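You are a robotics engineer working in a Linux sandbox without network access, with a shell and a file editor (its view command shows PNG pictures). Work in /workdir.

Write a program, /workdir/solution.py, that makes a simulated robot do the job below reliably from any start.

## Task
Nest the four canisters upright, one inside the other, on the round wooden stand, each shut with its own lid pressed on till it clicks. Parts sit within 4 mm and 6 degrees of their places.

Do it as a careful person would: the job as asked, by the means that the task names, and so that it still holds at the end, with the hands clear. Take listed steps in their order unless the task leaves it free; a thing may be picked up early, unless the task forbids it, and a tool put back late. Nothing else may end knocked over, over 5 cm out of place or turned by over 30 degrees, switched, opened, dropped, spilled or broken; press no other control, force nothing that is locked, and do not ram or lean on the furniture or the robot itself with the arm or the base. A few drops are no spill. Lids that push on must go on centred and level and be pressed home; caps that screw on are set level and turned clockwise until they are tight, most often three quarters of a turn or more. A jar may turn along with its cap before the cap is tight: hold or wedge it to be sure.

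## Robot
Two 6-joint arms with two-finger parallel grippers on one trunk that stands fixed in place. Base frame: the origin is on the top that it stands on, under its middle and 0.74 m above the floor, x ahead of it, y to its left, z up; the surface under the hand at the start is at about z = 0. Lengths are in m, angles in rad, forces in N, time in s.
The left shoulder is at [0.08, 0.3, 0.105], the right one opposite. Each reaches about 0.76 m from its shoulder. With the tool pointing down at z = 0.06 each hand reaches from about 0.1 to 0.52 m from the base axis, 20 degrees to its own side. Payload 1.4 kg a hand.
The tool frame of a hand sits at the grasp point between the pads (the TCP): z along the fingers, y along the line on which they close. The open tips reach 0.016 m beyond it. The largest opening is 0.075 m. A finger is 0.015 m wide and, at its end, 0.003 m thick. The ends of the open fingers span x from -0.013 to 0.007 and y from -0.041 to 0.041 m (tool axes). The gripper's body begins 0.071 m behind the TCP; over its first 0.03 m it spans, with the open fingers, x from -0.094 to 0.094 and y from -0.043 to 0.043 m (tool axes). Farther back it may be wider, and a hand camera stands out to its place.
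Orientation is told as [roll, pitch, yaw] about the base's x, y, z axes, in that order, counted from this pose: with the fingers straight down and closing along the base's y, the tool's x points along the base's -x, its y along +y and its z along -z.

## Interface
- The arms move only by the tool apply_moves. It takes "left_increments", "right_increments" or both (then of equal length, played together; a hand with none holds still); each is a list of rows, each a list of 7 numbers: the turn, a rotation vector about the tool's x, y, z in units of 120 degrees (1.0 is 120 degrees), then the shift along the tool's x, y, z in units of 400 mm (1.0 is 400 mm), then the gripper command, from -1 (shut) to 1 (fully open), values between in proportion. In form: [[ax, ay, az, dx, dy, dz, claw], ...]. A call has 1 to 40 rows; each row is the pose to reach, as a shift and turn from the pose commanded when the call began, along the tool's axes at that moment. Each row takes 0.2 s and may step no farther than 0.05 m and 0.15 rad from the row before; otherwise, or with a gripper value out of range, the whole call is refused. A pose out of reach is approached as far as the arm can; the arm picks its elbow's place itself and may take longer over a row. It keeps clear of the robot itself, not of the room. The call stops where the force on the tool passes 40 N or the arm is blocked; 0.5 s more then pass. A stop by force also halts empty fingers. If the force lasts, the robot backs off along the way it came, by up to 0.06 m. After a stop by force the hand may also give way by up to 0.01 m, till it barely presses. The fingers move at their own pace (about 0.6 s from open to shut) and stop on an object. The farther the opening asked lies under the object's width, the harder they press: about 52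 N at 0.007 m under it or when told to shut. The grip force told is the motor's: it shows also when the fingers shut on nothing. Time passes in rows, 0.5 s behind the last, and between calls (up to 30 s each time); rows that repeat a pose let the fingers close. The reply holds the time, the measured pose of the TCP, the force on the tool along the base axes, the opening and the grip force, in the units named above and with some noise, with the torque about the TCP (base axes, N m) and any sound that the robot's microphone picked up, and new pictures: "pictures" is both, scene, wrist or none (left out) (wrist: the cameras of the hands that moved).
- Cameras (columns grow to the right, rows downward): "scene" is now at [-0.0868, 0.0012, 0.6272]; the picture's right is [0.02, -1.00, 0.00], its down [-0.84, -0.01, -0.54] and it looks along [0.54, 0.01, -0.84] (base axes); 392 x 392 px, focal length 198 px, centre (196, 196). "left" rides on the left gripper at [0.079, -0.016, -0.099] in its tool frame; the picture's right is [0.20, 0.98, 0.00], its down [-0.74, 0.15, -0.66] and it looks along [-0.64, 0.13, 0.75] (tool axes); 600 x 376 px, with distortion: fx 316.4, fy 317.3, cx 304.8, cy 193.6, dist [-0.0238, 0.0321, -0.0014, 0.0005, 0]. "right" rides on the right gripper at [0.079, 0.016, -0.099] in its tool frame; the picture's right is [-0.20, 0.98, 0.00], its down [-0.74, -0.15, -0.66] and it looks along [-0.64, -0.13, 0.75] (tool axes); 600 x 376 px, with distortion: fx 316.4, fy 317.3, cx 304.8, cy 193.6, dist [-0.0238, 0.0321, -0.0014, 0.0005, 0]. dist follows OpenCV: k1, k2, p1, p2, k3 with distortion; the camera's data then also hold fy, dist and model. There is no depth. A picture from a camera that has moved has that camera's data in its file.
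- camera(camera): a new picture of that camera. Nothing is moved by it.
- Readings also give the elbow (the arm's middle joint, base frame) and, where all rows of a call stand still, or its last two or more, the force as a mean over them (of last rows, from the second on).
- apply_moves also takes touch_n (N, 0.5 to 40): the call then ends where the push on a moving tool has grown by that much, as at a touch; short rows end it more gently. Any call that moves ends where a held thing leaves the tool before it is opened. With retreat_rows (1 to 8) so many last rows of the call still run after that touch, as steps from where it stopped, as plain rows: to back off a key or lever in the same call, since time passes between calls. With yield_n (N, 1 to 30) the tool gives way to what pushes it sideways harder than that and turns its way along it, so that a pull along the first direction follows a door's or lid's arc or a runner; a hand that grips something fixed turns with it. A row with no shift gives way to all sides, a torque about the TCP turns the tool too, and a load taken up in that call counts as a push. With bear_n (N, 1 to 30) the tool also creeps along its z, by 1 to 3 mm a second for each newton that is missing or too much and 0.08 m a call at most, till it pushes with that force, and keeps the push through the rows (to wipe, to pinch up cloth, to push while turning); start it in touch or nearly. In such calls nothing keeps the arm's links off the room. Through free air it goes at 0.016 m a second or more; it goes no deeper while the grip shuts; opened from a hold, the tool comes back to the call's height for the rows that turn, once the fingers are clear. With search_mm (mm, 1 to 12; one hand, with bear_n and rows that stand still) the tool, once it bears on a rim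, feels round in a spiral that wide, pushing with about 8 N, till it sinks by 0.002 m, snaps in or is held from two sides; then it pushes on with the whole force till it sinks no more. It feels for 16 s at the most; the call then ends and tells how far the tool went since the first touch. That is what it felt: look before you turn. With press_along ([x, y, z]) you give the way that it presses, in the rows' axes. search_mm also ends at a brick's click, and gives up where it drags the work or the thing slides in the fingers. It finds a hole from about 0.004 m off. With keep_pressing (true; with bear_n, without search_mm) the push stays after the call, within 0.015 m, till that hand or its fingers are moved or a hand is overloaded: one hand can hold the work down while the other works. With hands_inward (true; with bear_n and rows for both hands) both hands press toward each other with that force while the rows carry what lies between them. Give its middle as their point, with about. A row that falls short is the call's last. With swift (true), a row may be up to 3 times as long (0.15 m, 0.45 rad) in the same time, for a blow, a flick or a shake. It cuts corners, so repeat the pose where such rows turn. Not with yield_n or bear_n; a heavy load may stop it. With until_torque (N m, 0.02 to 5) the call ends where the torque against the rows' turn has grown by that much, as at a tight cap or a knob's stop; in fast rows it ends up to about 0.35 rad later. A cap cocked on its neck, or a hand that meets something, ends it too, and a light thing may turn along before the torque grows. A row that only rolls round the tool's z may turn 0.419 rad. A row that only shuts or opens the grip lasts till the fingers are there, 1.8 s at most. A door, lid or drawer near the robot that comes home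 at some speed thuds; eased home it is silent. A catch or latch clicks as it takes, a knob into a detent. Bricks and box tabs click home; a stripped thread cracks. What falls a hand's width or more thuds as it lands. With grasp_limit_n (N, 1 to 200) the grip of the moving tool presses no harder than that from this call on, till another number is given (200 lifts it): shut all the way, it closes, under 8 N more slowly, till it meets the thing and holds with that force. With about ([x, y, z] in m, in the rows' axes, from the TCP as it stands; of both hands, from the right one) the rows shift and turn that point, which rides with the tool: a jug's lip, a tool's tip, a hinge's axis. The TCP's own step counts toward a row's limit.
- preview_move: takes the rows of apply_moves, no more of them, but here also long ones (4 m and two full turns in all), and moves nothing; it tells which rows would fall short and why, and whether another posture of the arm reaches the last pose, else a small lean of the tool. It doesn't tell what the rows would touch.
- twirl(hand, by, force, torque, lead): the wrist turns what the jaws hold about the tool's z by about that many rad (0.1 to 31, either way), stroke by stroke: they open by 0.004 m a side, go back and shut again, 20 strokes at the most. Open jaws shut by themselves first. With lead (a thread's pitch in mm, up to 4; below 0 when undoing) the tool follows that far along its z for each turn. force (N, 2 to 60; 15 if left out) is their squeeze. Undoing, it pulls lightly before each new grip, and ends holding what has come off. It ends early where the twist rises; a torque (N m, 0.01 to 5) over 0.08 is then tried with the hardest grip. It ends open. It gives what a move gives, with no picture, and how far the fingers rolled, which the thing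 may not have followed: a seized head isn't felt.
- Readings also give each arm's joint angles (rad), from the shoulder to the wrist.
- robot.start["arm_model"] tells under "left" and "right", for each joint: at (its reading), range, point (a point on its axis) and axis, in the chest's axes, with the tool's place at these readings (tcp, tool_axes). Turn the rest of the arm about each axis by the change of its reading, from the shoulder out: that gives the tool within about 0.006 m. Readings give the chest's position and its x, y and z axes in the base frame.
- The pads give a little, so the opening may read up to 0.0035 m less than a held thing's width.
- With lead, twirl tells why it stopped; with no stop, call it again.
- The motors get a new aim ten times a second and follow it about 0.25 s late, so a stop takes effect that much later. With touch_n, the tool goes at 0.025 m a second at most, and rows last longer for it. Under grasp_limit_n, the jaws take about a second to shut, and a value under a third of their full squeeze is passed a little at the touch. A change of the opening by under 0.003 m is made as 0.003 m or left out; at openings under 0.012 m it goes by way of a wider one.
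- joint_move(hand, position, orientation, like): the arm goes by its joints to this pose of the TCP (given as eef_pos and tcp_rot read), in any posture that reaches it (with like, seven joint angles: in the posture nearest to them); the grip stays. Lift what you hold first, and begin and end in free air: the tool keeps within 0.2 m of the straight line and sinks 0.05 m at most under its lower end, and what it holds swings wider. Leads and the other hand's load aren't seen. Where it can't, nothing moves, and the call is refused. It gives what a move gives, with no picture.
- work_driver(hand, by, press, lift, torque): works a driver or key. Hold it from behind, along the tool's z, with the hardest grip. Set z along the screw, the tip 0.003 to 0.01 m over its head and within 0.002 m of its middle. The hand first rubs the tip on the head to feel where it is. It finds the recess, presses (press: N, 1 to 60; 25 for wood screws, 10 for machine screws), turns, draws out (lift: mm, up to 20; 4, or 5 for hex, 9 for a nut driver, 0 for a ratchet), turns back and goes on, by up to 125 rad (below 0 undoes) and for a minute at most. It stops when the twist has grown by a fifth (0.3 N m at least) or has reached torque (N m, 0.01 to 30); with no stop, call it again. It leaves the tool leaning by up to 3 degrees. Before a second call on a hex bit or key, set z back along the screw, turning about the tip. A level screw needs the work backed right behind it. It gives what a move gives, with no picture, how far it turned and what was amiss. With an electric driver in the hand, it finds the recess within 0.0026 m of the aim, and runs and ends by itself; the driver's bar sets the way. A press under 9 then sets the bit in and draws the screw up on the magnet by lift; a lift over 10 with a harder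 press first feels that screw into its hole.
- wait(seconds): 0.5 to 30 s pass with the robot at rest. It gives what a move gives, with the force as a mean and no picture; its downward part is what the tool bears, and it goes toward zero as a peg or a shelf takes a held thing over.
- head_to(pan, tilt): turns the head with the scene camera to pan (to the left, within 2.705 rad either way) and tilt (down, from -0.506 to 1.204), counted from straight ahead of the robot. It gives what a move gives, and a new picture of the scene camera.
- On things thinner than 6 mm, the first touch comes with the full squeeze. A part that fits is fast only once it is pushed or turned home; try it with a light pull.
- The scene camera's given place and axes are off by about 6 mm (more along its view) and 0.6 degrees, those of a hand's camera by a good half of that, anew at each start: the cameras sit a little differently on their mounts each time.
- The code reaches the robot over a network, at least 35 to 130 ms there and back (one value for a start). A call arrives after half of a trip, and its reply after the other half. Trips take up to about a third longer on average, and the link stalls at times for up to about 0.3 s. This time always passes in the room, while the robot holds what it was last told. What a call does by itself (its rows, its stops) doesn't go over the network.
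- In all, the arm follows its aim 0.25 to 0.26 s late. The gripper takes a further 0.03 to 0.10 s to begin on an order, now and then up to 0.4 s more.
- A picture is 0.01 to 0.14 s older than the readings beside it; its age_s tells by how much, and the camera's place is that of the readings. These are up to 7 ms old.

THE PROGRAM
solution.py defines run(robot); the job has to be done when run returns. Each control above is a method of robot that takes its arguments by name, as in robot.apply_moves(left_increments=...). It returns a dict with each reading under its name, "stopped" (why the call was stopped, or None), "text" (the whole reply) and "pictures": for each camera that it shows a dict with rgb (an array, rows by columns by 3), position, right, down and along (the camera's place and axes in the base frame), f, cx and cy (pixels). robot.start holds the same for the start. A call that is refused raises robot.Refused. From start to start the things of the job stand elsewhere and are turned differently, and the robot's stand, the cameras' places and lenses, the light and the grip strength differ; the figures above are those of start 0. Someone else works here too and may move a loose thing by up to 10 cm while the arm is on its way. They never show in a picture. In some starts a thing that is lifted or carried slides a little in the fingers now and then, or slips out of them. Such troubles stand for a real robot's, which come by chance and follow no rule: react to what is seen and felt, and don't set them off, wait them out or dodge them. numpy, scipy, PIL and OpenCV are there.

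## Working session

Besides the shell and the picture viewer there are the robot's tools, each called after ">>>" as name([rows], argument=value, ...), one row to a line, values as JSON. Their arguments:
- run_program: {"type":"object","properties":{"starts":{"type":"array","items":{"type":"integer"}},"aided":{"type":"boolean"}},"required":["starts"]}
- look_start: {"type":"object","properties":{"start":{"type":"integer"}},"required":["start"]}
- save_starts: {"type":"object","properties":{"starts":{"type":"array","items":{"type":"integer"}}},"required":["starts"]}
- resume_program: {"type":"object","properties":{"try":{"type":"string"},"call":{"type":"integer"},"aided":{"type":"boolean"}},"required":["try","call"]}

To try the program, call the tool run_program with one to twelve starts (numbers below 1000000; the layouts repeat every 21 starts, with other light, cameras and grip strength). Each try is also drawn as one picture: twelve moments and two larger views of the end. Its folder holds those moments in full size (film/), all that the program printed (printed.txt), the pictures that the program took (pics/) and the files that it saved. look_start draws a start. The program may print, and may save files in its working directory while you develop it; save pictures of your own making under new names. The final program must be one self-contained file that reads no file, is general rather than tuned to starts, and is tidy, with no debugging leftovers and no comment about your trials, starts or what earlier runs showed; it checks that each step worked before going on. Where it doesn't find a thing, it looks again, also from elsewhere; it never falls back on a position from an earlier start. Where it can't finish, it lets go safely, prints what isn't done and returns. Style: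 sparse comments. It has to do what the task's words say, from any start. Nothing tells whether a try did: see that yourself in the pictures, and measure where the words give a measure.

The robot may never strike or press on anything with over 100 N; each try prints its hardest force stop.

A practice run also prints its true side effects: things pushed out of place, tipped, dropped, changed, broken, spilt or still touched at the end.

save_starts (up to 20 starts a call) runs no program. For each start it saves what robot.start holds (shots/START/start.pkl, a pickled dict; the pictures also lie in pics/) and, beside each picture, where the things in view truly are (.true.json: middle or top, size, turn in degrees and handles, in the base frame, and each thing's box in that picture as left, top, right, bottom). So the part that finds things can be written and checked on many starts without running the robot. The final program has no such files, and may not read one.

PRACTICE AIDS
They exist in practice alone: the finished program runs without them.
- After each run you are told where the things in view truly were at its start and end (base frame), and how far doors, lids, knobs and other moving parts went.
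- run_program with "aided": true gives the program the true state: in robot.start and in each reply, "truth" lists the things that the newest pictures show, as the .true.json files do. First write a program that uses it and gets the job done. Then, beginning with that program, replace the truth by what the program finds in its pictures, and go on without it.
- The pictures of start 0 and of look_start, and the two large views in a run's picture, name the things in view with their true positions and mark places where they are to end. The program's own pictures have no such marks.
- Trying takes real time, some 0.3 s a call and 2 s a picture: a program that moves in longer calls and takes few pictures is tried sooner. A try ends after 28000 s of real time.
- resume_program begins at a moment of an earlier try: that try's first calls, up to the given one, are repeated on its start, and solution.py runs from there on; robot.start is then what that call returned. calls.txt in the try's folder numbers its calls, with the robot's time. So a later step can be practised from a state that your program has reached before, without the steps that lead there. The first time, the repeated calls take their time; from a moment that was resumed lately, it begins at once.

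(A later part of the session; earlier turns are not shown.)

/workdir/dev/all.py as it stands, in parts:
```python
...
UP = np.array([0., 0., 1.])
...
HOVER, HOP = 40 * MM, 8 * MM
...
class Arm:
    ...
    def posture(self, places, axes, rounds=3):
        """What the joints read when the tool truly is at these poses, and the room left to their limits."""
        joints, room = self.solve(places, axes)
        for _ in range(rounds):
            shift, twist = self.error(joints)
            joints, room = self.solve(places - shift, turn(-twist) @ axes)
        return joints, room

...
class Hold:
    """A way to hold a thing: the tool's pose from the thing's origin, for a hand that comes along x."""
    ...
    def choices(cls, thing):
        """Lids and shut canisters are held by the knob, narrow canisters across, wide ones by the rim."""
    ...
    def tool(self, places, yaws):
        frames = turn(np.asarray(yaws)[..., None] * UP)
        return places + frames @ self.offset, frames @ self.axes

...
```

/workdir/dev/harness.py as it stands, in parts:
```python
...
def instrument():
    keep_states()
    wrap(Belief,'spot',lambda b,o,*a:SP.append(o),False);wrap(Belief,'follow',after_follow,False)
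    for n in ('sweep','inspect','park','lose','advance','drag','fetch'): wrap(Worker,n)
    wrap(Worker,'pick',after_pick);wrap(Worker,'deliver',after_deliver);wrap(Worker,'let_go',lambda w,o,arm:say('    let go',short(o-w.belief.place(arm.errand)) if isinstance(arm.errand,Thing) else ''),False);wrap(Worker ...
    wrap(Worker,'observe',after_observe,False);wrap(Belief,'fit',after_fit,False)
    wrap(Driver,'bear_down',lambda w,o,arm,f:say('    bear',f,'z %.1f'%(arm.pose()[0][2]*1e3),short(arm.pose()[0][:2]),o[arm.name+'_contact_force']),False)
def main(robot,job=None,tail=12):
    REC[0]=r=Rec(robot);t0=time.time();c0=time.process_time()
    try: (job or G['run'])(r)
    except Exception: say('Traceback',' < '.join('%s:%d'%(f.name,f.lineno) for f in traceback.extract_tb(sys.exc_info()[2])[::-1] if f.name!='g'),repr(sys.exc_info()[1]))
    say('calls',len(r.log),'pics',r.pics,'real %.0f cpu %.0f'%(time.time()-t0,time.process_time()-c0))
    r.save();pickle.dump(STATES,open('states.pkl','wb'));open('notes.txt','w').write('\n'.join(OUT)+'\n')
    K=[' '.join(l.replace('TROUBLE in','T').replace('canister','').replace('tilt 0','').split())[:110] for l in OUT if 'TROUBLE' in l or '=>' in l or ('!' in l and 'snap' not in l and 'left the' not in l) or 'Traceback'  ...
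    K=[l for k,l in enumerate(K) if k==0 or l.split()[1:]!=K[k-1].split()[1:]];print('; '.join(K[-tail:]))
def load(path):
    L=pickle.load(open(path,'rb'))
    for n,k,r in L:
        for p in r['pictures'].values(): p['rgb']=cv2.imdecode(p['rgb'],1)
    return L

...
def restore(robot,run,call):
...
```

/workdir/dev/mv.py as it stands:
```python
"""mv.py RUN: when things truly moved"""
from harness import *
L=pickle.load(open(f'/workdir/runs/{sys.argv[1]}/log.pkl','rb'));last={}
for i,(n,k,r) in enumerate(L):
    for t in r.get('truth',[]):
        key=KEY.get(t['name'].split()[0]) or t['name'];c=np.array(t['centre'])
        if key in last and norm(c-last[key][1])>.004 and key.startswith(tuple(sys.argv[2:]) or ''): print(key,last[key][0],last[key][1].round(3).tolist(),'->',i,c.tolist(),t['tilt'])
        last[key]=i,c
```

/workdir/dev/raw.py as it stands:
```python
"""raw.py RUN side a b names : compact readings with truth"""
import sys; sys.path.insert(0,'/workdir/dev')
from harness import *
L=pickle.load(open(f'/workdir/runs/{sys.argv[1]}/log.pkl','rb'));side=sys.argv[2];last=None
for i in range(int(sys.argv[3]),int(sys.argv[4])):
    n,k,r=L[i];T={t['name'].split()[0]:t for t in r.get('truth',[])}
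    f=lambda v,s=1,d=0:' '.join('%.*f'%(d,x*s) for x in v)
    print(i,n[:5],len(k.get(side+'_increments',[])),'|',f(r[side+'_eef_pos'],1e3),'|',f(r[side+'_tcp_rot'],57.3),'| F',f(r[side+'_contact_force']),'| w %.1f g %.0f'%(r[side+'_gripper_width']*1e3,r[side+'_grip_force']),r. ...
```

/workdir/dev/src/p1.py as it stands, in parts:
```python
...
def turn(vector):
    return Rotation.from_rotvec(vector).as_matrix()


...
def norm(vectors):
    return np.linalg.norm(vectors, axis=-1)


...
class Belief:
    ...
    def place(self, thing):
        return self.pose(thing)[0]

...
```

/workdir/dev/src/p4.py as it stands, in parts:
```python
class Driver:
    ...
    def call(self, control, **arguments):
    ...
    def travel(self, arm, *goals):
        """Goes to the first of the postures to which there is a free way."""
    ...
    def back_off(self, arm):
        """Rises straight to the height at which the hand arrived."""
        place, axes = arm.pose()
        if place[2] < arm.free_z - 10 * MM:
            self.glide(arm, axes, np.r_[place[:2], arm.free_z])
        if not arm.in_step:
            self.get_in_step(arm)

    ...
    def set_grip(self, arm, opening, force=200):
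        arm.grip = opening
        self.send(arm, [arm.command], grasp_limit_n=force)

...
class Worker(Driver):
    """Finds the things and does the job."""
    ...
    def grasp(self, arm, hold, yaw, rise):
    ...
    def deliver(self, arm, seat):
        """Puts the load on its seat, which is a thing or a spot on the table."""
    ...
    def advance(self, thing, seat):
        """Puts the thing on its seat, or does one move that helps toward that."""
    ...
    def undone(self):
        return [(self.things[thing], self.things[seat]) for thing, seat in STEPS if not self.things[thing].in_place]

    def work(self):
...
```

```bash
cd /workdir; python dev/mv.py 035_start42 coffee sugar| tail -22 | cut -c1-100; python dev/raw.py 035_start42 right 468 480 sugar coffee tea; python dev/raw.py 035_start44 right 283 336 flour wooden | awk 'NR<22 || NR%4==0'
```

```text
coffee canister 217 [0.245, 0.283, 0.072] -> 218 [0.256, 0.23, 0.151] 0
coffee canister 219 [0.256, 0.23, 0.151] -> 220 [0.195, 0.091, 0.157] 1
coffee canister 221 [0.194, 0.091, 0.157] -> 222 [0.194, 0.091, 0.049] 0
coffee canister 224 [0.194, 0.092, 0.046] -> 225 [0.195, 0.091, 0.039] 0
sugar canister 426 [0.194, 0.091, 0.048] -> 427 [0.194, 0.093, 0.082] 0
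coffee canister 426 [0.195, 0.092, 0.039] -> 427 [0.195, 0.093, 0.073] 0
sugar canister 429 [0.194, 0.093, 0.082] -> 430 [0.294, 0.04, 0.151] 1
coffee canister 429 [0.194, 0.093, 0.073] -> 430 [0.294, 0.04, 0.142] 1
sugar canister 431 [0.294, 0.04, 0.152] -> 432 [0.464, -0.037, 0.212] 2
coffee canister 431 [0.294, 0.04, 0.142] -> 432 [0.463, -0.035, 0.202] 2
sugar canister 433 [0.464, -0.038, 0.21] -> 434 [0.464, -0.04, 0.201] 0
coffee canister 433 [0.463, -0.036, 0.2] -> 434 [0.462, -0.038, 0.192] 0
sugar canister 434 [0.464, -0.04, 0.201] -> 435 [0.465, -0.041, 0.07] 0
coffee canister 434 [0.462, -0.038, 0.192] -> 435 [0.463, -0.037, 0.061] 0
sugar canister 439 [0.463, -0.044, 0.068] -> 440 [0.463, -0.045, 0.062] 0
coffee canister 439 [0.46, -0.038, 0.058] -> 440 [0.46, -0.039, 0.053] 0
sugar canister 457 [0.463, -0.044, 0.062] -> 458 [0.465, -0.043, 0.071] 1
coffee canister 457 [0.46, -0.038, 0.053] -> 458 [0.462, -0.037, 0.061] 1
sugar canister 459 [0.466, -0.042, 0.072] -> 460 [0.467, -0.042, 0.067] 1
coffee canister 459 [0.463, -0.036, 0.063] -> 460 [0.463, -0.036, 0.058] 1
sugar canister 461 [0.466, -0.042, 0.069] -> 462 [0.464, -0.039, 0.063] 1
coffee canister 461 [0.463, -0.036, 0.059] -> 462 [0.46, -0.033, 0.053] 1
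468 joint 0 | 465 -38 175 | 0 -30 33 | F -0 0 -0 | w 45.4 g 0   sug(465 -42 14 t0) cof(461 -36 18 t0)
469 apply 9 | 426 -63 219 | 0 -25 33 | F -2 -0 -2 | w 45.4 g 0   sug(465 -42 14 t0) cof(461 -36 18 t0)
470 apply 1 | 426 -63 219 | 0 -25 33 | F -1 -0 -2 | w 45.4 g 0   sug(465 -42 14 t0) cof(461 -36 18 t0)
471 apply 24 | 338 -482 234 | -1 -20 -32 | F 2 -2 3 | w 45.4 g 0   sug(465 -42 14 t0) cof(461 -36 18 t0)
472 apply 24 | 38 -526 217 | -2 -16 -93 | F 1 -2 2 | w 45.4 g 0   sug(465 -42 14 t0) cof(461 -36 18 t0)
473 head_ 0 | 38 -526 217 | -2 -16 -93 | F 1 -2 3 | w 45.4 g 0   sug(465 -42 14 t0) cof(461 -36 18 t0)
474 apply 0 | 38 -526 217 | -2 -16 -93 | F 1 -1 2 | w 45.4 g 0   sug(465 -42 14 t0) cof(461 -36 18 t0)
475 apply 0 | 38 -525 217 | -2 -16 -93 | F -0 -2 1 | w 45.4 g 0   sug(465 -42 14 t0) cof(461 -36 18 t0)
476 apply 0 | 38 -525 217 | -2 -16 -93 | F 0 -1 0 | w 45.4 g 0   sug(465 -42 14 t0) cof(461 -36 18 t0)
477 apply 0 | 38 -525 217 | -2 -16 -93 | F 1 -1 0 | w 45.4 g 0   
478 apply 0 | 38 -525 217 | -2 -16 -93 | F 0 -1 1 | w 45.4 g 0   
479 apply 0 | 38 -525 217 | -2 -16 -93 | F 0 -1 2 | w 45.4 g 0   
283 apply 7 | 266 -483 157 | -2 -14 -23 | F -3 3 -5 | w 4.1 g 30   flo(303 -410 37 t0) woo(425 -150 0 t0)
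284 apply 1 | 266 -483 158 | -2 -14 -23 | F -2 3 -3 | w 4.1 g 30   flo(303 -410 37 t0) woo(425 -150 0 t0)
285 head_ 0 | 266 -483 158 | -2 -14 -23 | F -2 2 -3 | w 4.1 g 30   flo(303 -410 37 t0) woo(425 -150 0 t0)
286 apply 27 | 387 -337 221 | -0 -20 -3 | F -3 1 -5 | w 4.1 g 29   flo(401 -263 95 t6) woo(425 -150 0 t0)
287 apply 27 | 376 -33 168 | 1 -15 22 | F -3 -2 -4 | w 2.8 g 28   flo(352 29 45 t1) woo(425 -150 0 t0)
288 apply 1 | 376 -33 168 | 1 -15 22 | F -3 -3 -3 | w 2.8 g 28   flo(352 29 45 t1) woo(425 -150 0 t0)
289 apply 22 | 453 -217 169 | -1 -16 23 | F -4 -0 -3 | w 2.8 g 29   flo(428 -149 43 t2) woo(425 -150 0 t0)
290 apply 3 | 453 -217 169 | -1 -16 23 | F -1 0 -2 | w 2.8 g 28   flo(427 -149 43 t2) woo(425 -150 0 t0)
291 apply 4 | 454 -218 153 | -1 -16 23 | F 4 1 2 | w 2.8 g 28   flo(427 -150 29 t1) woo(425 -150 0 t0)
292 apply 1 | 454 -218 152 | -1 -16 23 | F 2 0 0 | w 2.8 g 28   flo(428 -150 28 t1) woo(425 -150 0 t0)
293 apply 3 | 455 -217 145 | -1 -15 23 | F 6 1 1 | w 2.8 g 28   flo(428 -149 22 t1) woo(425 -150 0 t0)
294 apply 6 | 454 -219 144 | -1 -15 23 | F -0 -1 -0 | w 2.8 g 28   flo(427 -151 22 t1) woo(425 -150 0 t0)
295 apply 4 | 453 -219 132 | -1 -16 23 | F -1 -0 -1 | w 2.8 g 28   flo(426 -150 10 t1) woo(425 -150 0 t0)
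296 apply 8 | 453 -219 132 | -1 -16 23 | F 4 1 2 | w 2.8 g 28   flo(426 -151 10 t1) woo(425 -150 0 t0)
297 apply 8 | 453 -218 131 | -1 -16 23 | F 2 0 3 | w 2.8 g 28   flo(426 -150 10 t0) woo(425 -150 0 t0)
298 apply 8 | 456 -218 140 | -1 -17 23 | F 3 0 6 | w 2.8 g 29   flo(431 -150 15 t2) woo(425 -150 0 t0)
299 apply 7 | 456 -218 140 | -1 -17 23 | F 2 -0 8 | w 2.8 g 28   flo(431 -150 15 t2) woo(425 -150 0 t0)
300 apply 7 | 456 -218 139 | -1 -17 23 | F -1 -2 9 | w 2.8 g 27   flo(431 -151 16 t2) woo(425 -150 0 t0)
301 apply 7 | 456 -218 139 | -1 -17 23 | F 1 -1 10 | w 2.8 g 29   flo(431 -151 16 t2) woo(425 -150 0 t0)
302 apply 7 | 456 -218 139 | -1 -17 23 | F -1 -2 9 | w 2.8 g 29   flo(431 -151 16 t2) woo(425 -150 0 t0)
303 apply 7 | 456 -218 139 | -1 -17 23 | F -1 -1 10 | w 2.8 g 28   flo(431 -151 16 t2) woo(425 -150 0 t0)
306 apply 28 | 378 -31 172 | 2 -17 22 | F -1 -2 -1 | w 2.8 g 28   flo(355 32 48 t2) woo(425 -150 0 t0)
310 apply 6 | 454 -218 162 | -1 -16 23 | F 4 0 1 | w 2.7 g 28   flo(427 -151 32 t1) woo(425 -150 0 t0)
314 apply 4 | 453 -218 138 | -1 -17 23 | F 3 1 3 | w 2.7 g 28   flo(425 -150 10 t1) woo(425 -150 0 t0)
318 apply 7 | 456 -218 145 | -1 -18 23 | F 2 1 9 | w 2.7 g 28   flo(431 -150 16 t3) woo(425 -150 0 t0)
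322 apply 8 | 456 -217 144 | -1 -18 23 | F 1 -1 11 | w 2.7 g 27   flo(432 -149 14 t3) woo(425 -150 0 t0)
326 apply 1 | 379 -31 176 | 2 -18 22 | F -3 -3 -4 | w 2.7 g 27   flo(356 32 44 t2) woo(425 -150 0 t0)
330 apply 1 | 454 -218 157 | -0 -15 23 | F 4 1 1 | w 2.7 g 28   flo(427 -150 28 t1) woo(425 -150 0 t0)
334 apply 1 | 453 -217 138 | 1 -16 23 | F 4 0 0 | w 29.7 g 0   flo(426 -150 10 t0) woo(425 -150 0 t0)
```

```bash
cd /workdir; python dev/raw.py 035_start42 right 424 443 sugar coffee tea; cat > dev/creep.py <<'E'
"""creep.py RUN... : offset of contents from their shut container while it is handled"""
from harness import *
for run in sys.argv[1:]:
    L=pickle.load(open(f'/workdir/runs/{run}/log.pkl','rb'));out=[]
    for outer,inner in ((('coffee','small'),('tea','tiny')),(('sugar','medium'),('coffee','small'))):
        seq=[];shut=False
        for i,(n,k,r) in enumerate(L):
            T={t['name'].split()[0]:t for t in r.get('truth',[])}
            a=[T[x] for x in outer if x in T];b=[T[x] for x in inner if x in T]
            if len(a)==2 and norm(np.array(a[0]['centre'][:2])-a[1]['centre'][:2])<.004: shut=True
            if shut and a and b and a[0]['tilt']<3:
                d=norm(np.array(a[0]['centre'][:2])-b[0]['centre'][:2])*1e3
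                if d<16: seq.append((i,d))
        if seq: out.append('%s %d:%.1f .. %d:%.1f max %.1f'%(inner[0],*seq[0],*seq[-1],max(d for i,d in seq)))
    print(run,' | '.join(out))
E
cd dev; python creep.py $(ls ../runs | grep '^03[345]')
```

```text
424 apply 3 | 189 95 133 | 1 -46 71 | F 1 -2 0 | w 45.0 g 0   sug(195 91 0 t0) cof(195 91 4 t0)
425 apply 6 | 189 95 133 | 1 -45 71 | F -0 -1 1 | w 45.0 g 0   sug(195 91 0 t0) cof(195 91 4 t0)
426 apply 1 | 189 94 132 | 1 -46 71 | F 0 1 1 | w 22.3 g 36   sug(194 91 0 t0) cof(195 92 4 t0)
427 apply 7 | 191 95 167 | 1 -45 70 | F 0 -0 -4 | w 22.3 g 36   sug(194 93 34 t0) cof(195 93 38 t0)
428 apply 1 | 191 96 167 | 1 -45 70 | F -0 0 -4 | w 22.3 g 36   sug(194 93 34 t0) cof(194 93 38 t0)
429 head_ 0 | 191 96 167 | 1 -45 70 | F 1 0 -4 | w 22.3 g 36   sug(194 93 34 t0) cof(194 93 38 t0)
430 apply 13 | 288 40 233 | 3 -46 31 | F -1 -2 -4 | w 22.3 g 36   sug(294 40 102 t1) cof(294 40 106 t1)
431 apply 1 | 288 40 233 | 3 -46 31 | F -1 -2 -4 | w 22.3 g 36   sug(294 40 102 t2) cof(294 40 106 t2)
432 apply 34 | 458 -41 290 | 0 -47 33 | F -4 -2 -6 | w 22.3 g 36   sug(464 -37 162 t2) cof(463 -35 166 t2)
433 apply 4 | 459 -42 288 | 0 -46 33 | F 0 0 -2 | w 22.3 g 36   sug(464 -38 160 t1) cof(463 -36 164 t1)
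434 apply 6 | 460 -42 280 | 0 -45 33 | F 1 1 -2 | w 22.3 g 36   sug(464 -40 153 t0) cof(462 -38 157 t0)
435 apply 18 | 460 -41 150 | 0 -45 33 | F 4 1 -1 | w 22.3 g 36   sug(465 -41 22 t0) cof(463 -37 26 t0)
436 apply 1 | 460 -41 150 | 0 -45 33 | F 2 2 -1 | w 22.3 g 36   sug(465 -41 22 t0) cof(462 -37 26 t0)
437 apply 2 | 460 -42 148 | 0 -45 33 | F 2 2 0 | w 22.3 g 37   sug(464 -42 20 t0) cof(461 -37 24 t0)
438 apply 6 | 461 -43 149 | 0 -45 33 | F 2 2 -1 | w 22.3 g 36   sug(465 -43 21 t0) cof(462 -38 25 t0)
439 apply 6 | 459 -44 148 | 0 -45 33 | F 2 1 -1 | w 22.3 g 36   sug(463 -44 20 t0) cof(460 -38 24 t0)
440 apply 3 | 460 -45 142 | 0 -45 33 | F -0 1 -2 | w 22.3 g 36   sug(463 -45 14 t0) cof(460 -39 18 t0)
441 apply 6 | 461 -44 142 | 0 -46 33 | F -0 -0 -2 | w 22.3 g 36   sug(466 -43 14 t0) cof(462 -37 18 t0)
442 apply 6 | 460 -44 143 | 0 -45 33 | F 1 1 0 | w 22.3 g 37   sug(465 -44 15 t0) cof(461 -38 19 t0)
033_start1 tea 172:1.4 .. 196:1.0 max 1.4 | coffee 289:0.0 .. 308:1.0 max 1.0
033_start11 tea 217:0.0 .. 388:1.0 max 1.0 | coffee 280:1.0 .. 388:1.0 max 1.4
033_start14 tea 231:1.4 .. 284:1.4 max 1.4 | coffee 300:0.0 .. 435:0.0 max 1.0
033_start3 tea 163:1.0 .. 376:1.4 max 1.4 | coffee 248:1.0 .. 376:1.0 max 1.4
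033_start5 tea 215:2.0 .. 260:2.2 max 2.8 | coffee 295:1.0 .. 391:1.4 max 1.4
033_start6 tea 153:1.0 .. 176:1.0 max 1.0 | coffee 224:1.0 .. 351:1.4 max 1.4
034_start10 tea 176:1.0 .. 359:1.0 max 2.2 | coffee 240:0.0 .. 359:1.0 max 1.4
034_start12 tea 157:2.0 .. 207:2.0 max 2.2 | coffee 291:1.4 .. 307:1.0 max 1.4
034_start13 tea 215:2.2 .. 397:2.2 max 2.8 | coffee 281:1.0 .. 397:1.0 max 2.2
034_start15 tea 178:0.0 .. 192:1.4 max 1.4 | coffee 238:0.0 .. 265:1.0 max 1.0
034_start16 tea 175:1.0 .. 409:0.0 max 1.4 | coffee 277:1.0 .. 409:0.0 max 1.4
034_start18 tea 129:1.0 .. 147:0.0 max 1.0 | coffee 225:1.0 .. 334:1.0 max 1.4
034_start19 tea 156:2.0 .. 380:1.4 max 2.2 | coffee 224:0.0 .. 380:1.0 max 1.4
034_start20 tea 161:0.0 .. 204:1.0 max 1.0 | coffee 272:1.0 .. 274:1.0 max 1.0
034_start8 tea 207:0.0 .. 425:7.3 max 7.6 | coffee 290:0.0 .. 425:6.7 max 7.6
034_start9 tea 246:1.0 .. 309:7.1 max 7.1
035_start42 tea 187:0.0 .. 189:0.0 max 0.0 | coffee 251:0.0 .. 476:7.2 max 7.2
035_start44 tea 154:0.0 .. 212:0.0 max 1.0 | coffee 256:1.0 .. 374:2.0 max 3.0
035_start46 tea 199:1.4 .. 216:0.0 max 1.4 | coffee 269:0.0 .. 413:0.0 max 1.0
035_start49 tea 183:0.0 .. 199:0.0 max 0.0 | coffee 273:1.0 .. 420:1.0 max 1.4
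035_start55 tea 181:1.0 .. 184:1.0 max 1.0 | coffee 249:0.0 .. 267:1.0 max 1.0
035_start59 tea 159:1.0 .. 377:1.0 max 1.4 | coffee 241:1.0 .. 377:1.0 max 1.4
035_start8 tea 202:0.0 .. 219:0.0 max 0.0 | coffee 287:1.0 .. 422:0.0 max 1.0
035_start9 tea 242:0.0 .. 265:0.0 max 0.0 | coffee 316:0.0 .. 436:1.0 max 2.2
```

```bash
cd /workdir/dev; cat > cr2.py <<'E'
from harness import *
run,side,a,b=sys.argv[1],sys.argv[2],int(sys.argv[3]),int(sys.argv[4]);o,n_=sys.argv[5:7]
L=pickle.load(open(f'/workdir/runs/{run}/log.pkl','rb'))
for i in range(a,min(b,len(L))):
    n,k,r=L[i];T={t['name'].split()[0]:t for t in r.get('truth',[])}
    if o in T and n_ in T:
        print(i,'t %.1f'%r['time_s'],((np.array(T[n_]['centre'])-T[o]['centre'])*1e3).round().astype(int).tolist(),'z %d'%(T[o]['foot_top_z'][0]*1e3),'yaw',T[o]['yaw'],(T[n_]['yaw']-T[o]['yaw'])%360,'tilt',T[o]['tilt'],T[n_]['tilt'],'w',r[side+'_gripper_width'],r[side+'_grip_force'],r[side+'_joint angles'])
E
python cr2.py 035_start42 right 426 466 sugar coffee | awk 'NR<20 || NR>30'; grep -n "sugar" ../runs/035_start44/notes.txt | tail -6 | cut -c1-80; python cr2.py 035_start44 right 346 366 sugar coffee
```

```text
426 t 963.1 [1, 1, -9] z 0 yaw -82.0 97.0 tilt 0 0 w 0.0223 35.6 [1.25, 0.019, 0.0, 1.943, 0.384, 1.562, 0.012]
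427 t 965.1 [1, 0, -9] z 34 yaw -82.0 97.0 tilt 0 0 w 0.0223 35.8 [1.246, 0.014, 0.0, 1.808, 0.525, 1.559, 0.01]
428 t 965.9 [0, 0, -9] z 34 yaw -82.0 97.0 tilt 0 0 w 0.0223 35.9 [1.246, 0.014, 0.0, 1.808, 0.525, 1.559, 0.01]
429 t 967.2 [0, 0, -9] z 34 yaw -82.0 97.0 tilt 0 0 w 0.0223 36.0 [1.246, 0.014, 0.0, 1.806, 0.525, 1.559, 0.01]
430 t 970.8 [0, 0, -9] z 102 yaw -120.0 97.0 tilt 1 1 w 0.0223 35.7 [1.068, 0.044, 0.0, 1.508, 0.838, 1.885, 0.375]
431 t 971.6 [0, 0, -10] z 102 yaw -120.0 97.0 tilt 2 2 w 0.0223 36.1 [1.068, 0.044, 0.0, 1.508, 0.838, 1.885, 0.375]
432 t 979.5 [-1, 2, -10] z 162 yaw -120.0 97.0 tilt 2 2 w 0.0223 35.8 [0.576, 0.386, 0.0, 0.848, 1.093, 1.566, -0.002]
433 t 980.9 [-1, 2, -10] z 160 yaw -120.0 97.0 tilt 1 1 w 0.0223 35.5 [0.572, 0.386, 0.0, 0.855, 1.091, 1.564, -0.002]
434 t 982.6 [-2, 2, -9] z 153 yaw -120.0 97.0 tilt 0 0 w 0.0223 35.8 [0.571, 0.4, 0.0, 0.853, 1.103, 1.567, -0.002]
435 t 986.8 [-2, 4, -9] z 22 yaw -120.0 96.0 tilt 0 0 w 0.0223 35.6 [0.574, 0.248, 0.0, 1.607, 0.494, 1.569, 0.002]
436 t 987.6 [-3, 4, -9] z 22 yaw -120.0 96.0 tilt 0 0 w 0.0223 35.5 [0.574, 0.248, 0.0, 1.607, 0.494, 1.569, 0.002]
437 t 988.8 [-3, 5, -9] z 20 yaw -120.0 96.0 tilt 0 0 w 0.0223 36.6 [0.572, 0.246, 0.0, 1.616, 0.49, 1.567, 0.0]
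438 t 990.6 [-3, 5, -10] z 21 yaw -121.0 97.0 tilt 0 0 w 0.0223 36.2 [0.567, 0.244, 0.0, 1.614, 0.489, 1.566, -0.002]
439 t 992.5 [-3, 6, -10] z 20 yaw -120.0 96.0 tilt 0 0 w 0.0223 35.8 [0.567, 0.243, 0.0, 1.62, 0.492, 1.564, -0.002]
440 t 993.6 [-3, 6, -9] z 14 yaw -120.0 96.0 tilt 0 0 w 0.0223 36.3 [0.565, 0.243, 0.0, 1.642, 0.469, 1.562, -0.003]
441 t 995.4 [-4, 6, -9] z 14 yaw -120.0 96.0 tilt 0 0 w 0.0223 35.9 [0.565, 0.243, 0.0, 1.649, 0.454, 1.562, -0.005]
442 t 997.2 [-4, 6, -9] z 15 yaw -121.0 97.0 tilt 0 0 w 0.0223 36.8 [0.569, 0.243, 0.0, 1.644, 0.463, 1.566, -0.003]
443 t 999.0 [-4, 6, -9] z 14 yaw -121.0 97.0 tilt 0 0 w 0.0223 34.7 [0.571, 0.241, 0.0, 1.651, 0.456, 1.567, -0.003]
444 t 1000.8 [-3, 6, -10] z 15 yaw -121.0 97.0 tilt 0 0 w 0.0223 35.9 [0.574, 0.241, 0.0, 1.646, 0.464, 1.569, -0.002]
456 t 1020.1 [-3, 6, -10] z 14 yaw -121.0 97.0 tilt 0 0 w 0.0454 0.0 [0.571, 0.515, 0.0, 1.15, 0.977, 1.562, 0.0]
457 t 1021.6 [-3, 6, -9] z 14 yaw -121.0 97.0 tilt 0 0 w 0.0223 37.0 [0.572, 0.517, 0.0, 1.148, 0.977, 1.564, 0.002]
458 t 1022.8 [-3, 6, -10] z 22 yaw -121.0 97.0 tilt 1 1 w 0.0223 36.9 [0.569, 0.513, 0.0, 1.119, 0.997, 1.564, 0.002]
459 t 1024.0 [-3, 6, -9] z 23 yaw -121.0 97.0 tilt 1 1 w 0.0223 36.2 [0.571, 0.513, 0.0, 1.115, 0.997, 1.564, 0.002]
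460 t 1025.4 [-4, 6, -9] z 18 yaw -121.0 97.0 tilt 1 1 w 0.0223 36.1 [0.571, 0.515, 0.0, 1.134, 0.977, 1.564, 0.002]
461 t 1027.0 [-3, 6, -10] z 19 yaw -121.0 97.0 tilt 1 1 w 0.0223 36.1 [0.572, 0.515, 0.0, 1.129, 0.983, 1.564, 0.002]
462 t 1028.6 [-4, 6, -10] z 14 yaw -121.0 97.0 tilt 1 1 w 0.0223 36.6 [0.581, 0.518, 0.0, 1.145, 0.97, 1.569, 0.01]
463 t 1030.4 [-3, 6, -10] z 14 yaw -121.0 97.0 tilt 1 1 w 0.0223 36.4 [0.578, 0.518, 0.0, 1.147, 0.967, 1.567, 0.009]
464 t 1032.2 [-4, 6, -9] z 14 yaw -121.0 97.0 tilt 0 0 w 0.0223 36.3 [0.576, 0.518, 0.0, 1.147, 0.974, 1.567, 0.009]
465 t 1034.0 [-4, 6, -9] z 15 yaw -121.0 97.0 tilt 0 0 w 0.0223 36.3 [0.571, 0.518, 0.0, 1.141, 0.976, 1.567, 0.005]
173:273     shut sugar
200:338 advance sugar flour
203:339 pick right sugar p0.60 y-0 0.995
213:366 advance sugar flour
215:368     check sugar true [0. 0. 4.] tilt 0 believed [ 0.2 -0.9  4. ]
217:368     => sugar [0. 0. 4.] tilt 0 nudges 0
```

```bash
cd /workdir/dev; cat > creep.py <<'E'
"""creep.py RUN... : shift of the contents of a shut canister in each hold"""
from harness import *
for run in sys.argv[1:]:
    L=pickle.load(open(f'/workdir/runs/{run}/log.pkl','rb'));out=[]
    for outer,inner in ((('coffee','small'),('tea','tiny')),(('sugar','medium'),('coffee','small'))):
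        hold=None;shut=False;last=None;yaw=None
        for i,(n,k,r) in enumerate(L):
            T={t['name'].split()[0]:t for t in r.get('truth',[])}
            a=[T[x] for x in outer if x in T];b=[T[x] for x in inner if x in T]
            if len(a)==2 and norm(np.array(a[0]['centre'][:2])-a[1]['centre'][:2])<.004 and a[1]['centre'][2]-a[0]['centre'][2]<.056: shut=True
            if not shut or not a: continue
            d=None
            if b and outer[0] in T:
                d=turn(-np.radians(T[outer[0]]['yaw'])*UP)@((np.array(b[0]['centre'])-a[0]['centre'])*[1e3,1e3,0])
                if norm(d)>16: d=None
            side=[s for s in('left','right') if r[s+'_grip_force']>8 and .018<r[s+'_gripper_width']<.026 and norm(np.array(r[s+'_eef_pos'][:2])-a[0]['centre'][:2])<.02]
            if side:
                s=side[0];ax=Rotation.from_euler('xyz',r[s+'_tcp_rot']).as_matrix()
                hold=hold or dict(i=i,t=r['time_s'],d=[last] if last is not None else [],p=np.arccos(ax[2,2]),g=r[s+'_grip_force'],z=0);hold['z']=max(hold['z'],a[0]['foot_top_z'][0]);hold['e']=r['time_s']
                if d is not None: hold['d'].append(d)
            elif hold:
                if d is not None: hold['d'].append(d)
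                D=hold['d']
                if hold['z']>.03 and hold['e']-hold['t']>8 and len(D)>3: out.append('%s@%d p%.2f g%.0f %.0fs n%d %.1f'%(inner[0][:3],hold['i'],hold['p'],hold['g'],hold['e']-hold['t'],len(D),norm(np.mean(D[-2:],0)-np.mean(D[:2],0))))
                hold=None
            if d is not None: last=d
    print(run[2:].replace('start',''),' | '.join(out))
E
python creep.py $(ls ../runs | grep '^03[345]')
```

```text
3_1 
3_11 tea@243 p0.34 g18 40s n16 0.0 | tea@335 p0.59 g35 29s n15 0.0 | cof@335 p0.59 g35 29s n15 1.0
3_14 tea@261 p0.28 g21 30s n15 0.3 | cof@359 p0.61 g34 36s n19 0.0
3_3 tea@210 p0.30 g19 40s n18 1.1 | tea@303 p0.57 g35 46s n18 0.6 | cof@303 p0.57 g35 46s n18 0.8
3_5 tea@239 p0.40 g19 30s n17 1.0 | cof@349 p0.63 g36 32s n16 0.4
3_6 cof@277 p0.58 g35 35s n18 0.5
4_10 tea@204 p0.52 g20 29s n15 1.1 | tea@297 p0.51 g33 30s n16 0.6 | cof@297 p0.51 g33 30s n16 0.8
4_12 
4_13 tea@242 p0.37 g20 31s n16 0.9 | cof@335 p0.63 g36 35s n19 0.7
4_15 
4_16 tea@241 p0.41 g18 34s n17 0.5 | tea@333 p0.55 g36 48s n19 0.6 | cof@333 p0.55 g36 48s n13 0.8
4_18 cof@278 p0.61 g35 32s n16 1.1
4_19 tea@185 p0.53 g20 36s n18 0.4 | tea@304 p0.53 g33 44s n18 0.8 | cof@304 p0.53 g33 44s n18 1.0
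4_20 
4_8 tea@255 p0.33 g20 36s n16 0.6 | tea@364 p0.47 g39 44s n17 0.7 | cof@364 p0.47 g39 44s n17 0.5
4_9 tea@247 p0.25 g15 32s n20 4.5
5_42 cof@426 p0.80 g36 38s n21 7.0
5_44 tea@190 p0.37 g22 31s n18 0.5 | cof@347 p0.65 g35 36s n19 0.4
5_46 cof@333 p0.60 g32 41s n21 0.5
5_49 cof@337 p0.61 g33 42s n23 1.4
5_55 
5_59 tea@206 p0.37 g20 33s n16 0.3 | tea@299 p0.52 g32 34s n19 0.7 | cof@299 p0.52 g32 34s n19 0.4
5_8 cof@344 p0.60 g38 50s n19 0.6
5_9 cof@375 p0.55 g34 17s n8 0.7 | cof@384 p0.56 g33 14s n11 1.1
```

```bash
cd /workdir/dev; ls ../runs/035_start42 | tr '\n' ' '; grep -n "^41[5-8]\b\|^ *41[5-8] " ../runs/035_start42/calls.txt | cut -c1-120; cat > /workdir/solution.py <<'F'
import sys; sys.path.insert(0,'/workdir/dev')
import harness
from harness import *
harness.instrument()
def job(r):
    w=harness.restore(r,'035_start42',416)
    def off(tag):
        T=r.T;print(tag,'t%.0f'%r.log[-1][2]['time_s'],((np.array(T['coffee canister']['centre'])-T['sugar canister']['centre'])*1e3).round().astype(int).tolist(),T['sugar canister']['tilt'],r.log[-1][2]['right_gripper_width'],r.log[-1][2]['right_grip_force'])
    class Done(Exception): pass
    def nest(arm,seat,yaw):
        off('hover')
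        for g in (None,None,20,20,52,52,12):
            if g: w.set_grip(arm,0.,g)
            w.call('wait',seconds=8);off('g%s'%g)
        raise Done
    w.nest=nest
    try: w.work()
    except Done: pass
def run(robot):
    harness.main(robot,job,8)
F
```

```text
calls.txt ck_113.pkl ck_140.pkl ck_142.pkl ck_164.pkl ck_205.pkl ck_228.pkl ck_230.pkl ck_267.pkl ck_376.pkl ck_414.pkl ck_416.pkl ck_447.pkl ck_468.pkl ck_470.pkl ck_48.pkl ck_493.pkl ck_532.pkl ck_534.pkl ck_68.pkl film film.png log.pkl notes.txt pics printed.txt solution.py states.pkl 415:415 911.0 s apply_moves
416:416 912.4 s apply_moves
417:417 914.4 s apply_moves
418:418 916.3 s apply_moves
```

```bash
cd /workdir; grep -c preview runs/035_start42/calls.txt; wc -l runs/035_start42/calls.txt; grep -v preview runs/035_start42/calls.txt | sed -n '415,418p'; python - <<'E'
import pickle
L=pickle.load(open('/workdir/runs/035_start42/log.pkl','rb'));print([(i,L[i][0],L[i][2]['time_s']) for i in (415,416,417)])
E
```

```text
23
559 runs/035_start42/calls.txt
432 942.9 s apply_moves
433 943.6 s apply_moves
434 946.1 s head_to
435 947.2 s apply_moves
[(415, 'apply_moves', 942.9), (416, 'apply_moves', 943.6), (417, 'head_to', 946.1)]
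```

>>> resume_program(try="035_start42", call=433, aided=true)

```text
start 42: the program ran to its end; ended at 954 s after 4 calls; force stops 0; side effects: none; picture: runs/036_start42/film.png
truly, at the start (base frame, m): wooden stand middle [0.465, -0.042, 0.011], turned 91.0 degrees; flour canister middle [0.174, -0.15, 0.062], turned -10.0 degrees; sugar canister middle [0.195, 0.091, 0.048], turned -82.0 degrees; coffee canister middle [0.243, 0.283, 0.035], turned 107.0 degrees; tea canister middle [0.487, -0.395, 0.021], turned -108.0 degrees; large canister lid middle [0.485, 0.16, 0.014], turned 0.0 degrees; medium canister lid middle [0.537, -0.239, 0.014], turned -77.0 degrees; small canister lid middle [0.607, -0.439, 0.014], turned 12.0 degrees; tiny canister lid middle [0.458, 0.323, 0.014], turned 73.0 degrees
truly, at the end (base frame, m): flour canister middle [0.465, -0.042, 0.072], turned -42.0 degrees; sugar canister middle [0.195, 0.091, 0.048], turned -82.0 degrees; large canister lid middle [0.485, 0.16, 0.014], turned 0.0 degrees; medium canister lid middle [0.195, 0.091, 0.102], turned -13.0 degrees; tiny canister lid middle [0.195, 0.092, 0.056], turned -7.0 degrees
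420 Traceback bare:84 < look:1319 < approach:1431 < grasp:1456 < pick:1474 < advance:1633 < work:1682 < job:17; 420 calls 5 pics 2 real 8 cpu 1
```

```bash
cd /workdir; sed -i 's/def nest(arm,seat,yaw):/def nest(self,arm,seat,yaw):/; s/    w.nest=nest/    Worker.nest=nest/' solution.py
```

```text
(no output)
```

>>> resume_program(try="035_start42", call=433, aided=true)

```text
start 42: the program ran to its end; ended at 1056 s after 31 calls; force stops 0; side effects: nest sugar lid is still touched; picture: runs/037_start42/film.png
truly, at the start (base frame, m): wooden stand middle [0.465, -0.042, 0.011], turned 91.0 degrees; flour canister middle [0.174, -0.15, 0.062], turned -10.0 degrees; sugar canister middle [0.195, 0.091, 0.048], turned -82.0 degrees; coffee canister middle [0.243, 0.283, 0.035], turned 107.0 degrees; tea canister middle [0.487, -0.395, 0.021], turned -108.0 degrees; large canister lid middle [0.485, 0.16, 0.014], turned 0.0 degrees; medium canister lid middle [0.537, -0.239, 0.014], turned -77.0 degrees; small canister lid middle [0.607, -0.439, 0.014], turned 12.0 degrees; tiny canister lid middle [0.458, 0.323, 0.014], turned 73.0 degrees
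truly, at the end (base frame, m): wooden stand middle [0.465, -0.042, 0.011], turned 91.0 degrees; flour canister middle [0.465, -0.042, 0.072], turned -42.0 degrees; sugar canister middle [0.466, -0.04, 0.199], turned -120.0 degrees; large canister lid middle [0.485, 0.16, 0.014], turned 0.0 degrees; medium canister lid middle [0.467, -0.04, 0.253], turned -50.0 degrees
hover t991 [-271, 132, -162] 0 0.0223 37.0
gNone t1000 [-271, 132, -162] 0 0.0223 36.1
gNone t1008 [-270, 132, -162] 1 0.0223 36.3
g20 t1018 [-271, 132, -160] 0 0.0223 21.0
g20 t1028 [-271, 132, -160] 0 0.0223 20.5
g52 t1037 [-272, 131, -160] 0 0.022 49.4
g52 t1046 [-271, 131, -160] 0 0.022 49.8
g12 t1056 [-271, 131, -160] 0 0.0223 13.0
447 calls 32 pics 6 real 107 cpu 3
```

```bash
cd /workdir; cat > /workdir/solution.py <<'F'
import sys; sys.path.insert(0,'/workdir/dev')
import harness
from harness import *
harness.instrument()
def job(r):
    w=harness.restore(r,'035_start42',416)
    def has(): return [t for t in r.log[-1][2]['truth'] if t['name'].split()[0] in('coffee','small')]
    def off(tag):
        T=r.T;print(tag,'t%.0f'%r.log[-1][2]['time_s'],[(t['name'][:3],((np.array(t['centre'])-T['sugar canister']['centre'])*1e3).round().astype(int).tolist()[:2]) for t in has()],T['sugar canister']['tilt'],r.log[-1][2]['right_grip_force'])
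    class Done(Exception): pass
    def nest(self,arm,seat,yaw):
        for k in range(25):
            if has(): break
            w.call('head_to',pan=-.3+.023*k,tilt=.8-.01*k)
        off('hover %d'%k)
        for g in (None,None,20,20,52,52,12):
            if g: w.set_grip(arm,0.,g)
            w.call('wait',seconds=8);off('g%s'%g)
        raise Done
    Worker.nest=nest
    try: w.work()
    except Done: pass
def run(robot):
    harness.main(robot,job,8)
F
```

```text
(no output)
```

>>> resume_program(try="035_start42", call=433, aided=true)

```text
start 42: the program ran to its end; ended at 1075 s after 55 calls; force stops 0; side effects: nest sugar lid is still touched; picture: runs/038_start42/film.png
truly, at the start (base frame, m): wooden stand middle [0.465, -0.042, 0.011], turned 91.0 degrees; flour canister middle [0.174, -0.15, 0.062], turned -10.0 degrees; sugar canister middle [0.195, 0.091, 0.048], turned -82.0 degrees; coffee canister middle [0.243, 0.283, 0.035], turned 107.0 degrees; tea canister middle [0.487, -0.395, 0.021], turned -108.0 degrees; large canister lid middle [0.485, 0.16, 0.014], turned 0.0 degrees; medium canister lid middle [0.537, -0.239, 0.014], turned -77.0 degrees; small canister lid middle [0.607, -0.439, 0.014], turned 12.0 degrees; tiny canister lid middle [0.458, 0.323, 0.014], turned 73.0 degrees
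truly, at the end (base frame, m): wooden stand middle [0.465, -0.042, 0.011], turned 91.0 degrees; flour canister middle [0.465, -0.042, 0.072], turned -42.0 degrees; sugar canister middle [0.465, -0.044, 0.203], turned -120.0 degrees; large canister lid middle [0.485, 0.16, 0.014], turned 0.0 degrees; medium canister lid middle [0.465, -0.044, 0.257], turned -51.0 degrees
hover 24 t1010 [] 1 36.2
gNone t1019 [] 1 35.3
gNone t1027 [] 1 35.4
g20 t1037 [] 0 21.8
g20 t1047 [] 0 21.9
g52 t1056 [] 0 51.4
g52 t1066 [] 0 50.4
g12 t1075 [] 0 13.0
471 calls 56 pics 31 real 138 cpu 3
```

```bash
cd /workdir; python - <<'E'
import pickle
for run in ('035_start42','038_start42'):
    L=pickle.load(open(f'/workdir/runs/{run}/log.pkl','rb'));last=None
    for i,(n,k,r) in enumerate(L):
        s=' '.join(t['name'][:3] for t in r.get('truth',[]))
        if (s!=last or 'left' in r['pictures']) and (i>215 or run[2]=='8'): print(i,list(r['pictures']),s,end=' | ')
        last=s
    print()
E
```

```text
216 ['left'] woo flo sug cof lar med sma | 219 ['left'] woo flo sug cof lar med sma | 223 ['left'] woo flo sug cof lar med sma | 230 ['left'] woo flo sug cof lar med sma | 477 ['left'] woo flo lar med | 480 ['left'] woo flo lar med | 484 ['left'] woo flo lar med | 488 ['left'] woo flo lar med | 
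0 ['right'] woo flo sug lar med | 12 ['scene'] flo sug lar med | 19 ['scene'] woo flo sug lar med | 
```

```bash
cd /workdir; python - <<'E'
import pickle
L=pickle.load(open('/workdir/runs/035_start42/log.pkl','rb'));print(L[228][2]['time_s'])
E
grep -v preview runs/035_start42/calls.txt | sed -n '228p'; cat > /workdir/solution.py <<'F'
import sys; sys.path.insert(0,'/workdir/dev')
import harness
from harness import *
harness.instrument()
def job(r):
    w=harness.restore(r,'035_start42',228);Th=w.things;sug=Th['sugar canister'];arm=w.arms[1]
    while not sug.lid: w.advance(*w.undone()[0])
    out=[]
    def off(tag):
        T={t['name'].split()[0]:t for t in r.log[-1][2]['truth']}
        if 'coffee' in T and 'sugar' in T:
            d=turn(-np.radians(T['sugar']['yaw']+82)*UP)@(np.array(T['coffee']['centre'])-T['sugar']['centre'])*1e3
            out.append('%s(%.0f,%.0f)'%(tag,d[0],d[1]))
    home=w.belief.place(sug)
    for pitch in (.74,.86,.6,.74):
        hold=[h for h in Hold.choices(sug) if abs(h.pitch-pitch)<.01][0];yaw=1.237
        out.append('\np%.2f'%pitch)
        w.grasp(arm,hold,yaw,HOVER);w.back_off(arm);off('up')
        w.call('wait',seconds=12);off('low')
        w.travel(arm,arm.posture(*arm.hold().tool(np.array([.465,-.042,.155]),.576))[0]);off('high')
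        for g in (None,None,20,52):
            if g: w.set_grip(arm,0.,g)
            w.call('wait',seconds=12);off('g%s'%g)
        w.set_grip(arm,0.,38);arm.errand=home;w.deliver(arm,home);off('down')
    print(' '.join(out))
def run(robot):
    harness.main(robot,job,8)
F
```

```text
535.9
240 535.9 s joint_move
```

>>> resume_program(try="035_start42", call=240, aided=true)

```text
start 42: the program ran to its end; ended at 882 s after 113 calls; force stops 0; side effects: nest sugar lid is still touched; picture: runs/039_start42/film.png
truly, at the start (base frame, m): wooden stand middle [0.465, -0.042, 0.011], turned 91.0 degrees; flour canister middle [0.174, -0.15, 0.062], turned -10.0 degrees; sugar canister middle [0.195, 0.091, 0.048], turned -82.0 degrees; coffee canister middle [0.243, 0.283, 0.035], turned 107.0 degrees; tea canister middle [0.487, -0.395, 0.021], turned -108.0 degrees; large canister lid middle [0.485, 0.16, 0.014], turned 0.0 degrees; medium canister lid middle [0.537, -0.239, 0.014], turned -77.0 degrees; small canister lid middle [0.607, -0.439, 0.014], turned 12.0 degrees; tiny canister lid middle [0.458, 0.323, 0.014], turned 73.0 degrees
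truly, at the end (base frame, m): wooden stand middle [0.465, -0.042, 0.011], turned 91.0 degrees; flour canister middle [0.174, -0.15, 0.062], turned -10.0 degrees; sugar canister middle [0.457, -0.042, 0.183], turned -119.0 degrees; coffee canister middle [0.457, -0.044, 0.174], turned -22.0 degrees; large canister lid middle [0.485, 0.16, 0.014], turned 0.0 degrees; medium canister lid middle [0.458, -0.041, 0.237], turned -49.0 degrees; small canister lid middle [0.458, -0.043, 0.214], turned -65.0 degrees
230 => coffee [0. 0. 4.] nudges 0; 336 Traceback drive:1168 < travel:1205 < job:20 < main:107 Trouble('the hand is held up'); 336 calls 109 pics 17 real 280 cpu 6
```

```bash
cd /workdir/dev; python - <<'E'
from harness import *
L=pickle.load(open('/workdir/runs/039_start42/log.pkl','rb'))
for i,(n,k,r) in enumerate(L):
    T={t['name'].split()[0]:t for t in r.get('truth',[])}
    if i>40 and 'coffee' in T and 'sugar' in T and (n=='wait' or len(k.get('right_increments',[]))>12 or i>len(L)-4):
        d=turn(-np.radians(T['sugar']['yaw']+82)*UP)@(np.array(T['coffee']['centre'])-T['sugar']['centre'])*1e3
        print(i,n[:5],'t%.0f'%r['time_s'],d[:2].round(),'z',T['sugar']['foot_top_z'][0],'tilt',T['sugar']['tilt'],'g',r['right_grip_force'],'pitch %.2f'%r['right_tcp_rot'][1],r['right_joint angles'],r['text'][:200] if 'reach' in r['text'] else '')
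E
```

```text
41 apply t628 [0. 0.] z 0.0 tilt 0 g 0.1 pitch -0.79 [1.244, 0.016, 0.0, 1.784, 0.553, 1.569, 0.016] 
50 wait t652 [1. 0.] z 0.033 tilt 0 g 35.0 pitch -0.79 [1.251, 0.023, 0.0, 1.799, 0.527, 1.566, 0.007] 
51 apply t660 [0. 0.] z 0.161 tilt 2 g 35.2 pitch -0.81 [0.579, 0.401, 0.0, 0.824, 1.101, 1.566, -0.01] 
52 wait t673 [1. 1.] z 0.161 tilt 2 g 36.4 pitch -0.81 [0.579, 0.403, 0.0, 0.822, 1.101, 1.566, -0.01] 
53 wait t686 [ 1. -0.] z 0.161 tilt 2 g 35.9 pitch -0.81 [0.578, 0.405, 0.0, 0.819, 1.101, 1.566, -0.01] 
55 wait t699 [ 1. -0.] z 0.161 tilt 2 g 21.1 pitch -0.81 [0.576, 0.407, 0.0, 0.815, 1.103, 1.562, -0.01] 
57 wait t713 [1. 1.] z 0.159 tilt 1 g 49.9 pitch -0.81 [0.576, 0.407, 0.0, 0.822, 1.101, 1.564, -0.01] 
59 apply t721 [1. 0.] z 0.042 tilt 0 g 33.2 pitch -0.81 [1.248, 0.01, 0.0, 1.784, 0.538, 1.566, 0.009] 
77 wait t760 [1. 0.] z 0.033 tilt 0 g 36.6 pitch -0.91 [1.253, -0.07, 0.0, 1.958, 0.344, 1.571, 0.017] 
78 apply t767 [1. 1.] z 0.161 tilt 2 g 36.2 pitch -0.93 [0.574, 0.239, 0.0, 1.129, 0.84, 1.559, -0.003] 
79 wait t780 [1. 1.] z 0.161 tilt 2 g 36.6 pitch -0.93 [0.574, 0.239, 0.0, 1.127, 0.84, 1.559, -0.003] 
80 wait t792 [1. 1.] z 0.161 tilt 2 g 35.7 pitch -0.93 [0.572, 0.241, 0.0, 1.127, 0.841, 1.559, -0.003] 
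82 wait t806 [1. 1.] z 0.161 tilt 2 g 20.7 pitch -0.93 [0.572, 0.241, 0.0, 1.127, 0.841, 1.559, -0.003] 
84 wait t820 [1. 1.] z 0.16 tilt 2 g 49.9 pitch -0.93 [0.572, 0.241, 0.0, 1.127, 0.841, 1.559, -0.003] 
86 apply t828 [0. 0.] z 0.043 tilt 1 g 33.3 pitch -0.93 [1.243, -0.079, 0.0, 1.934, 0.358, 1.56, 0.014] 
95 apply t844 [ 1. -0.] z 0.0 tilt 0 g 0.0 pitch -0.67 [1.248, 0.127, 0.0, 1.593, 0.752, 1.559, 0.007] 
105 wait t870 [ 1. -0.] z 0.037 tilt 0 g 36.2 pitch -0.65 [1.246, 0.148, 0.0, 1.592, 0.752, 1.567, 0.007] 
106 apply t876 [1. 0.] z 0.149 tilt 4 g 35.2 pitch -0.71 [0.951, 0.309, 0.0, 0.935, 1.192, 1.648, 0.106] 
107 apply t882 [ 1. -0.] z 0.14 tilt 1 g 36.2 pitch -0.62 [0.578, 0.686, 0.0, 0.346, 1.484, 1.569, -0.007] 
108 apply t882 [ 1. -2.] z 0.133 tilt 2 g 36.2 pitch -0.61 [0.579, 0.703, 0.0, 0.339, 1.492, 1.571, -0.005] 
```

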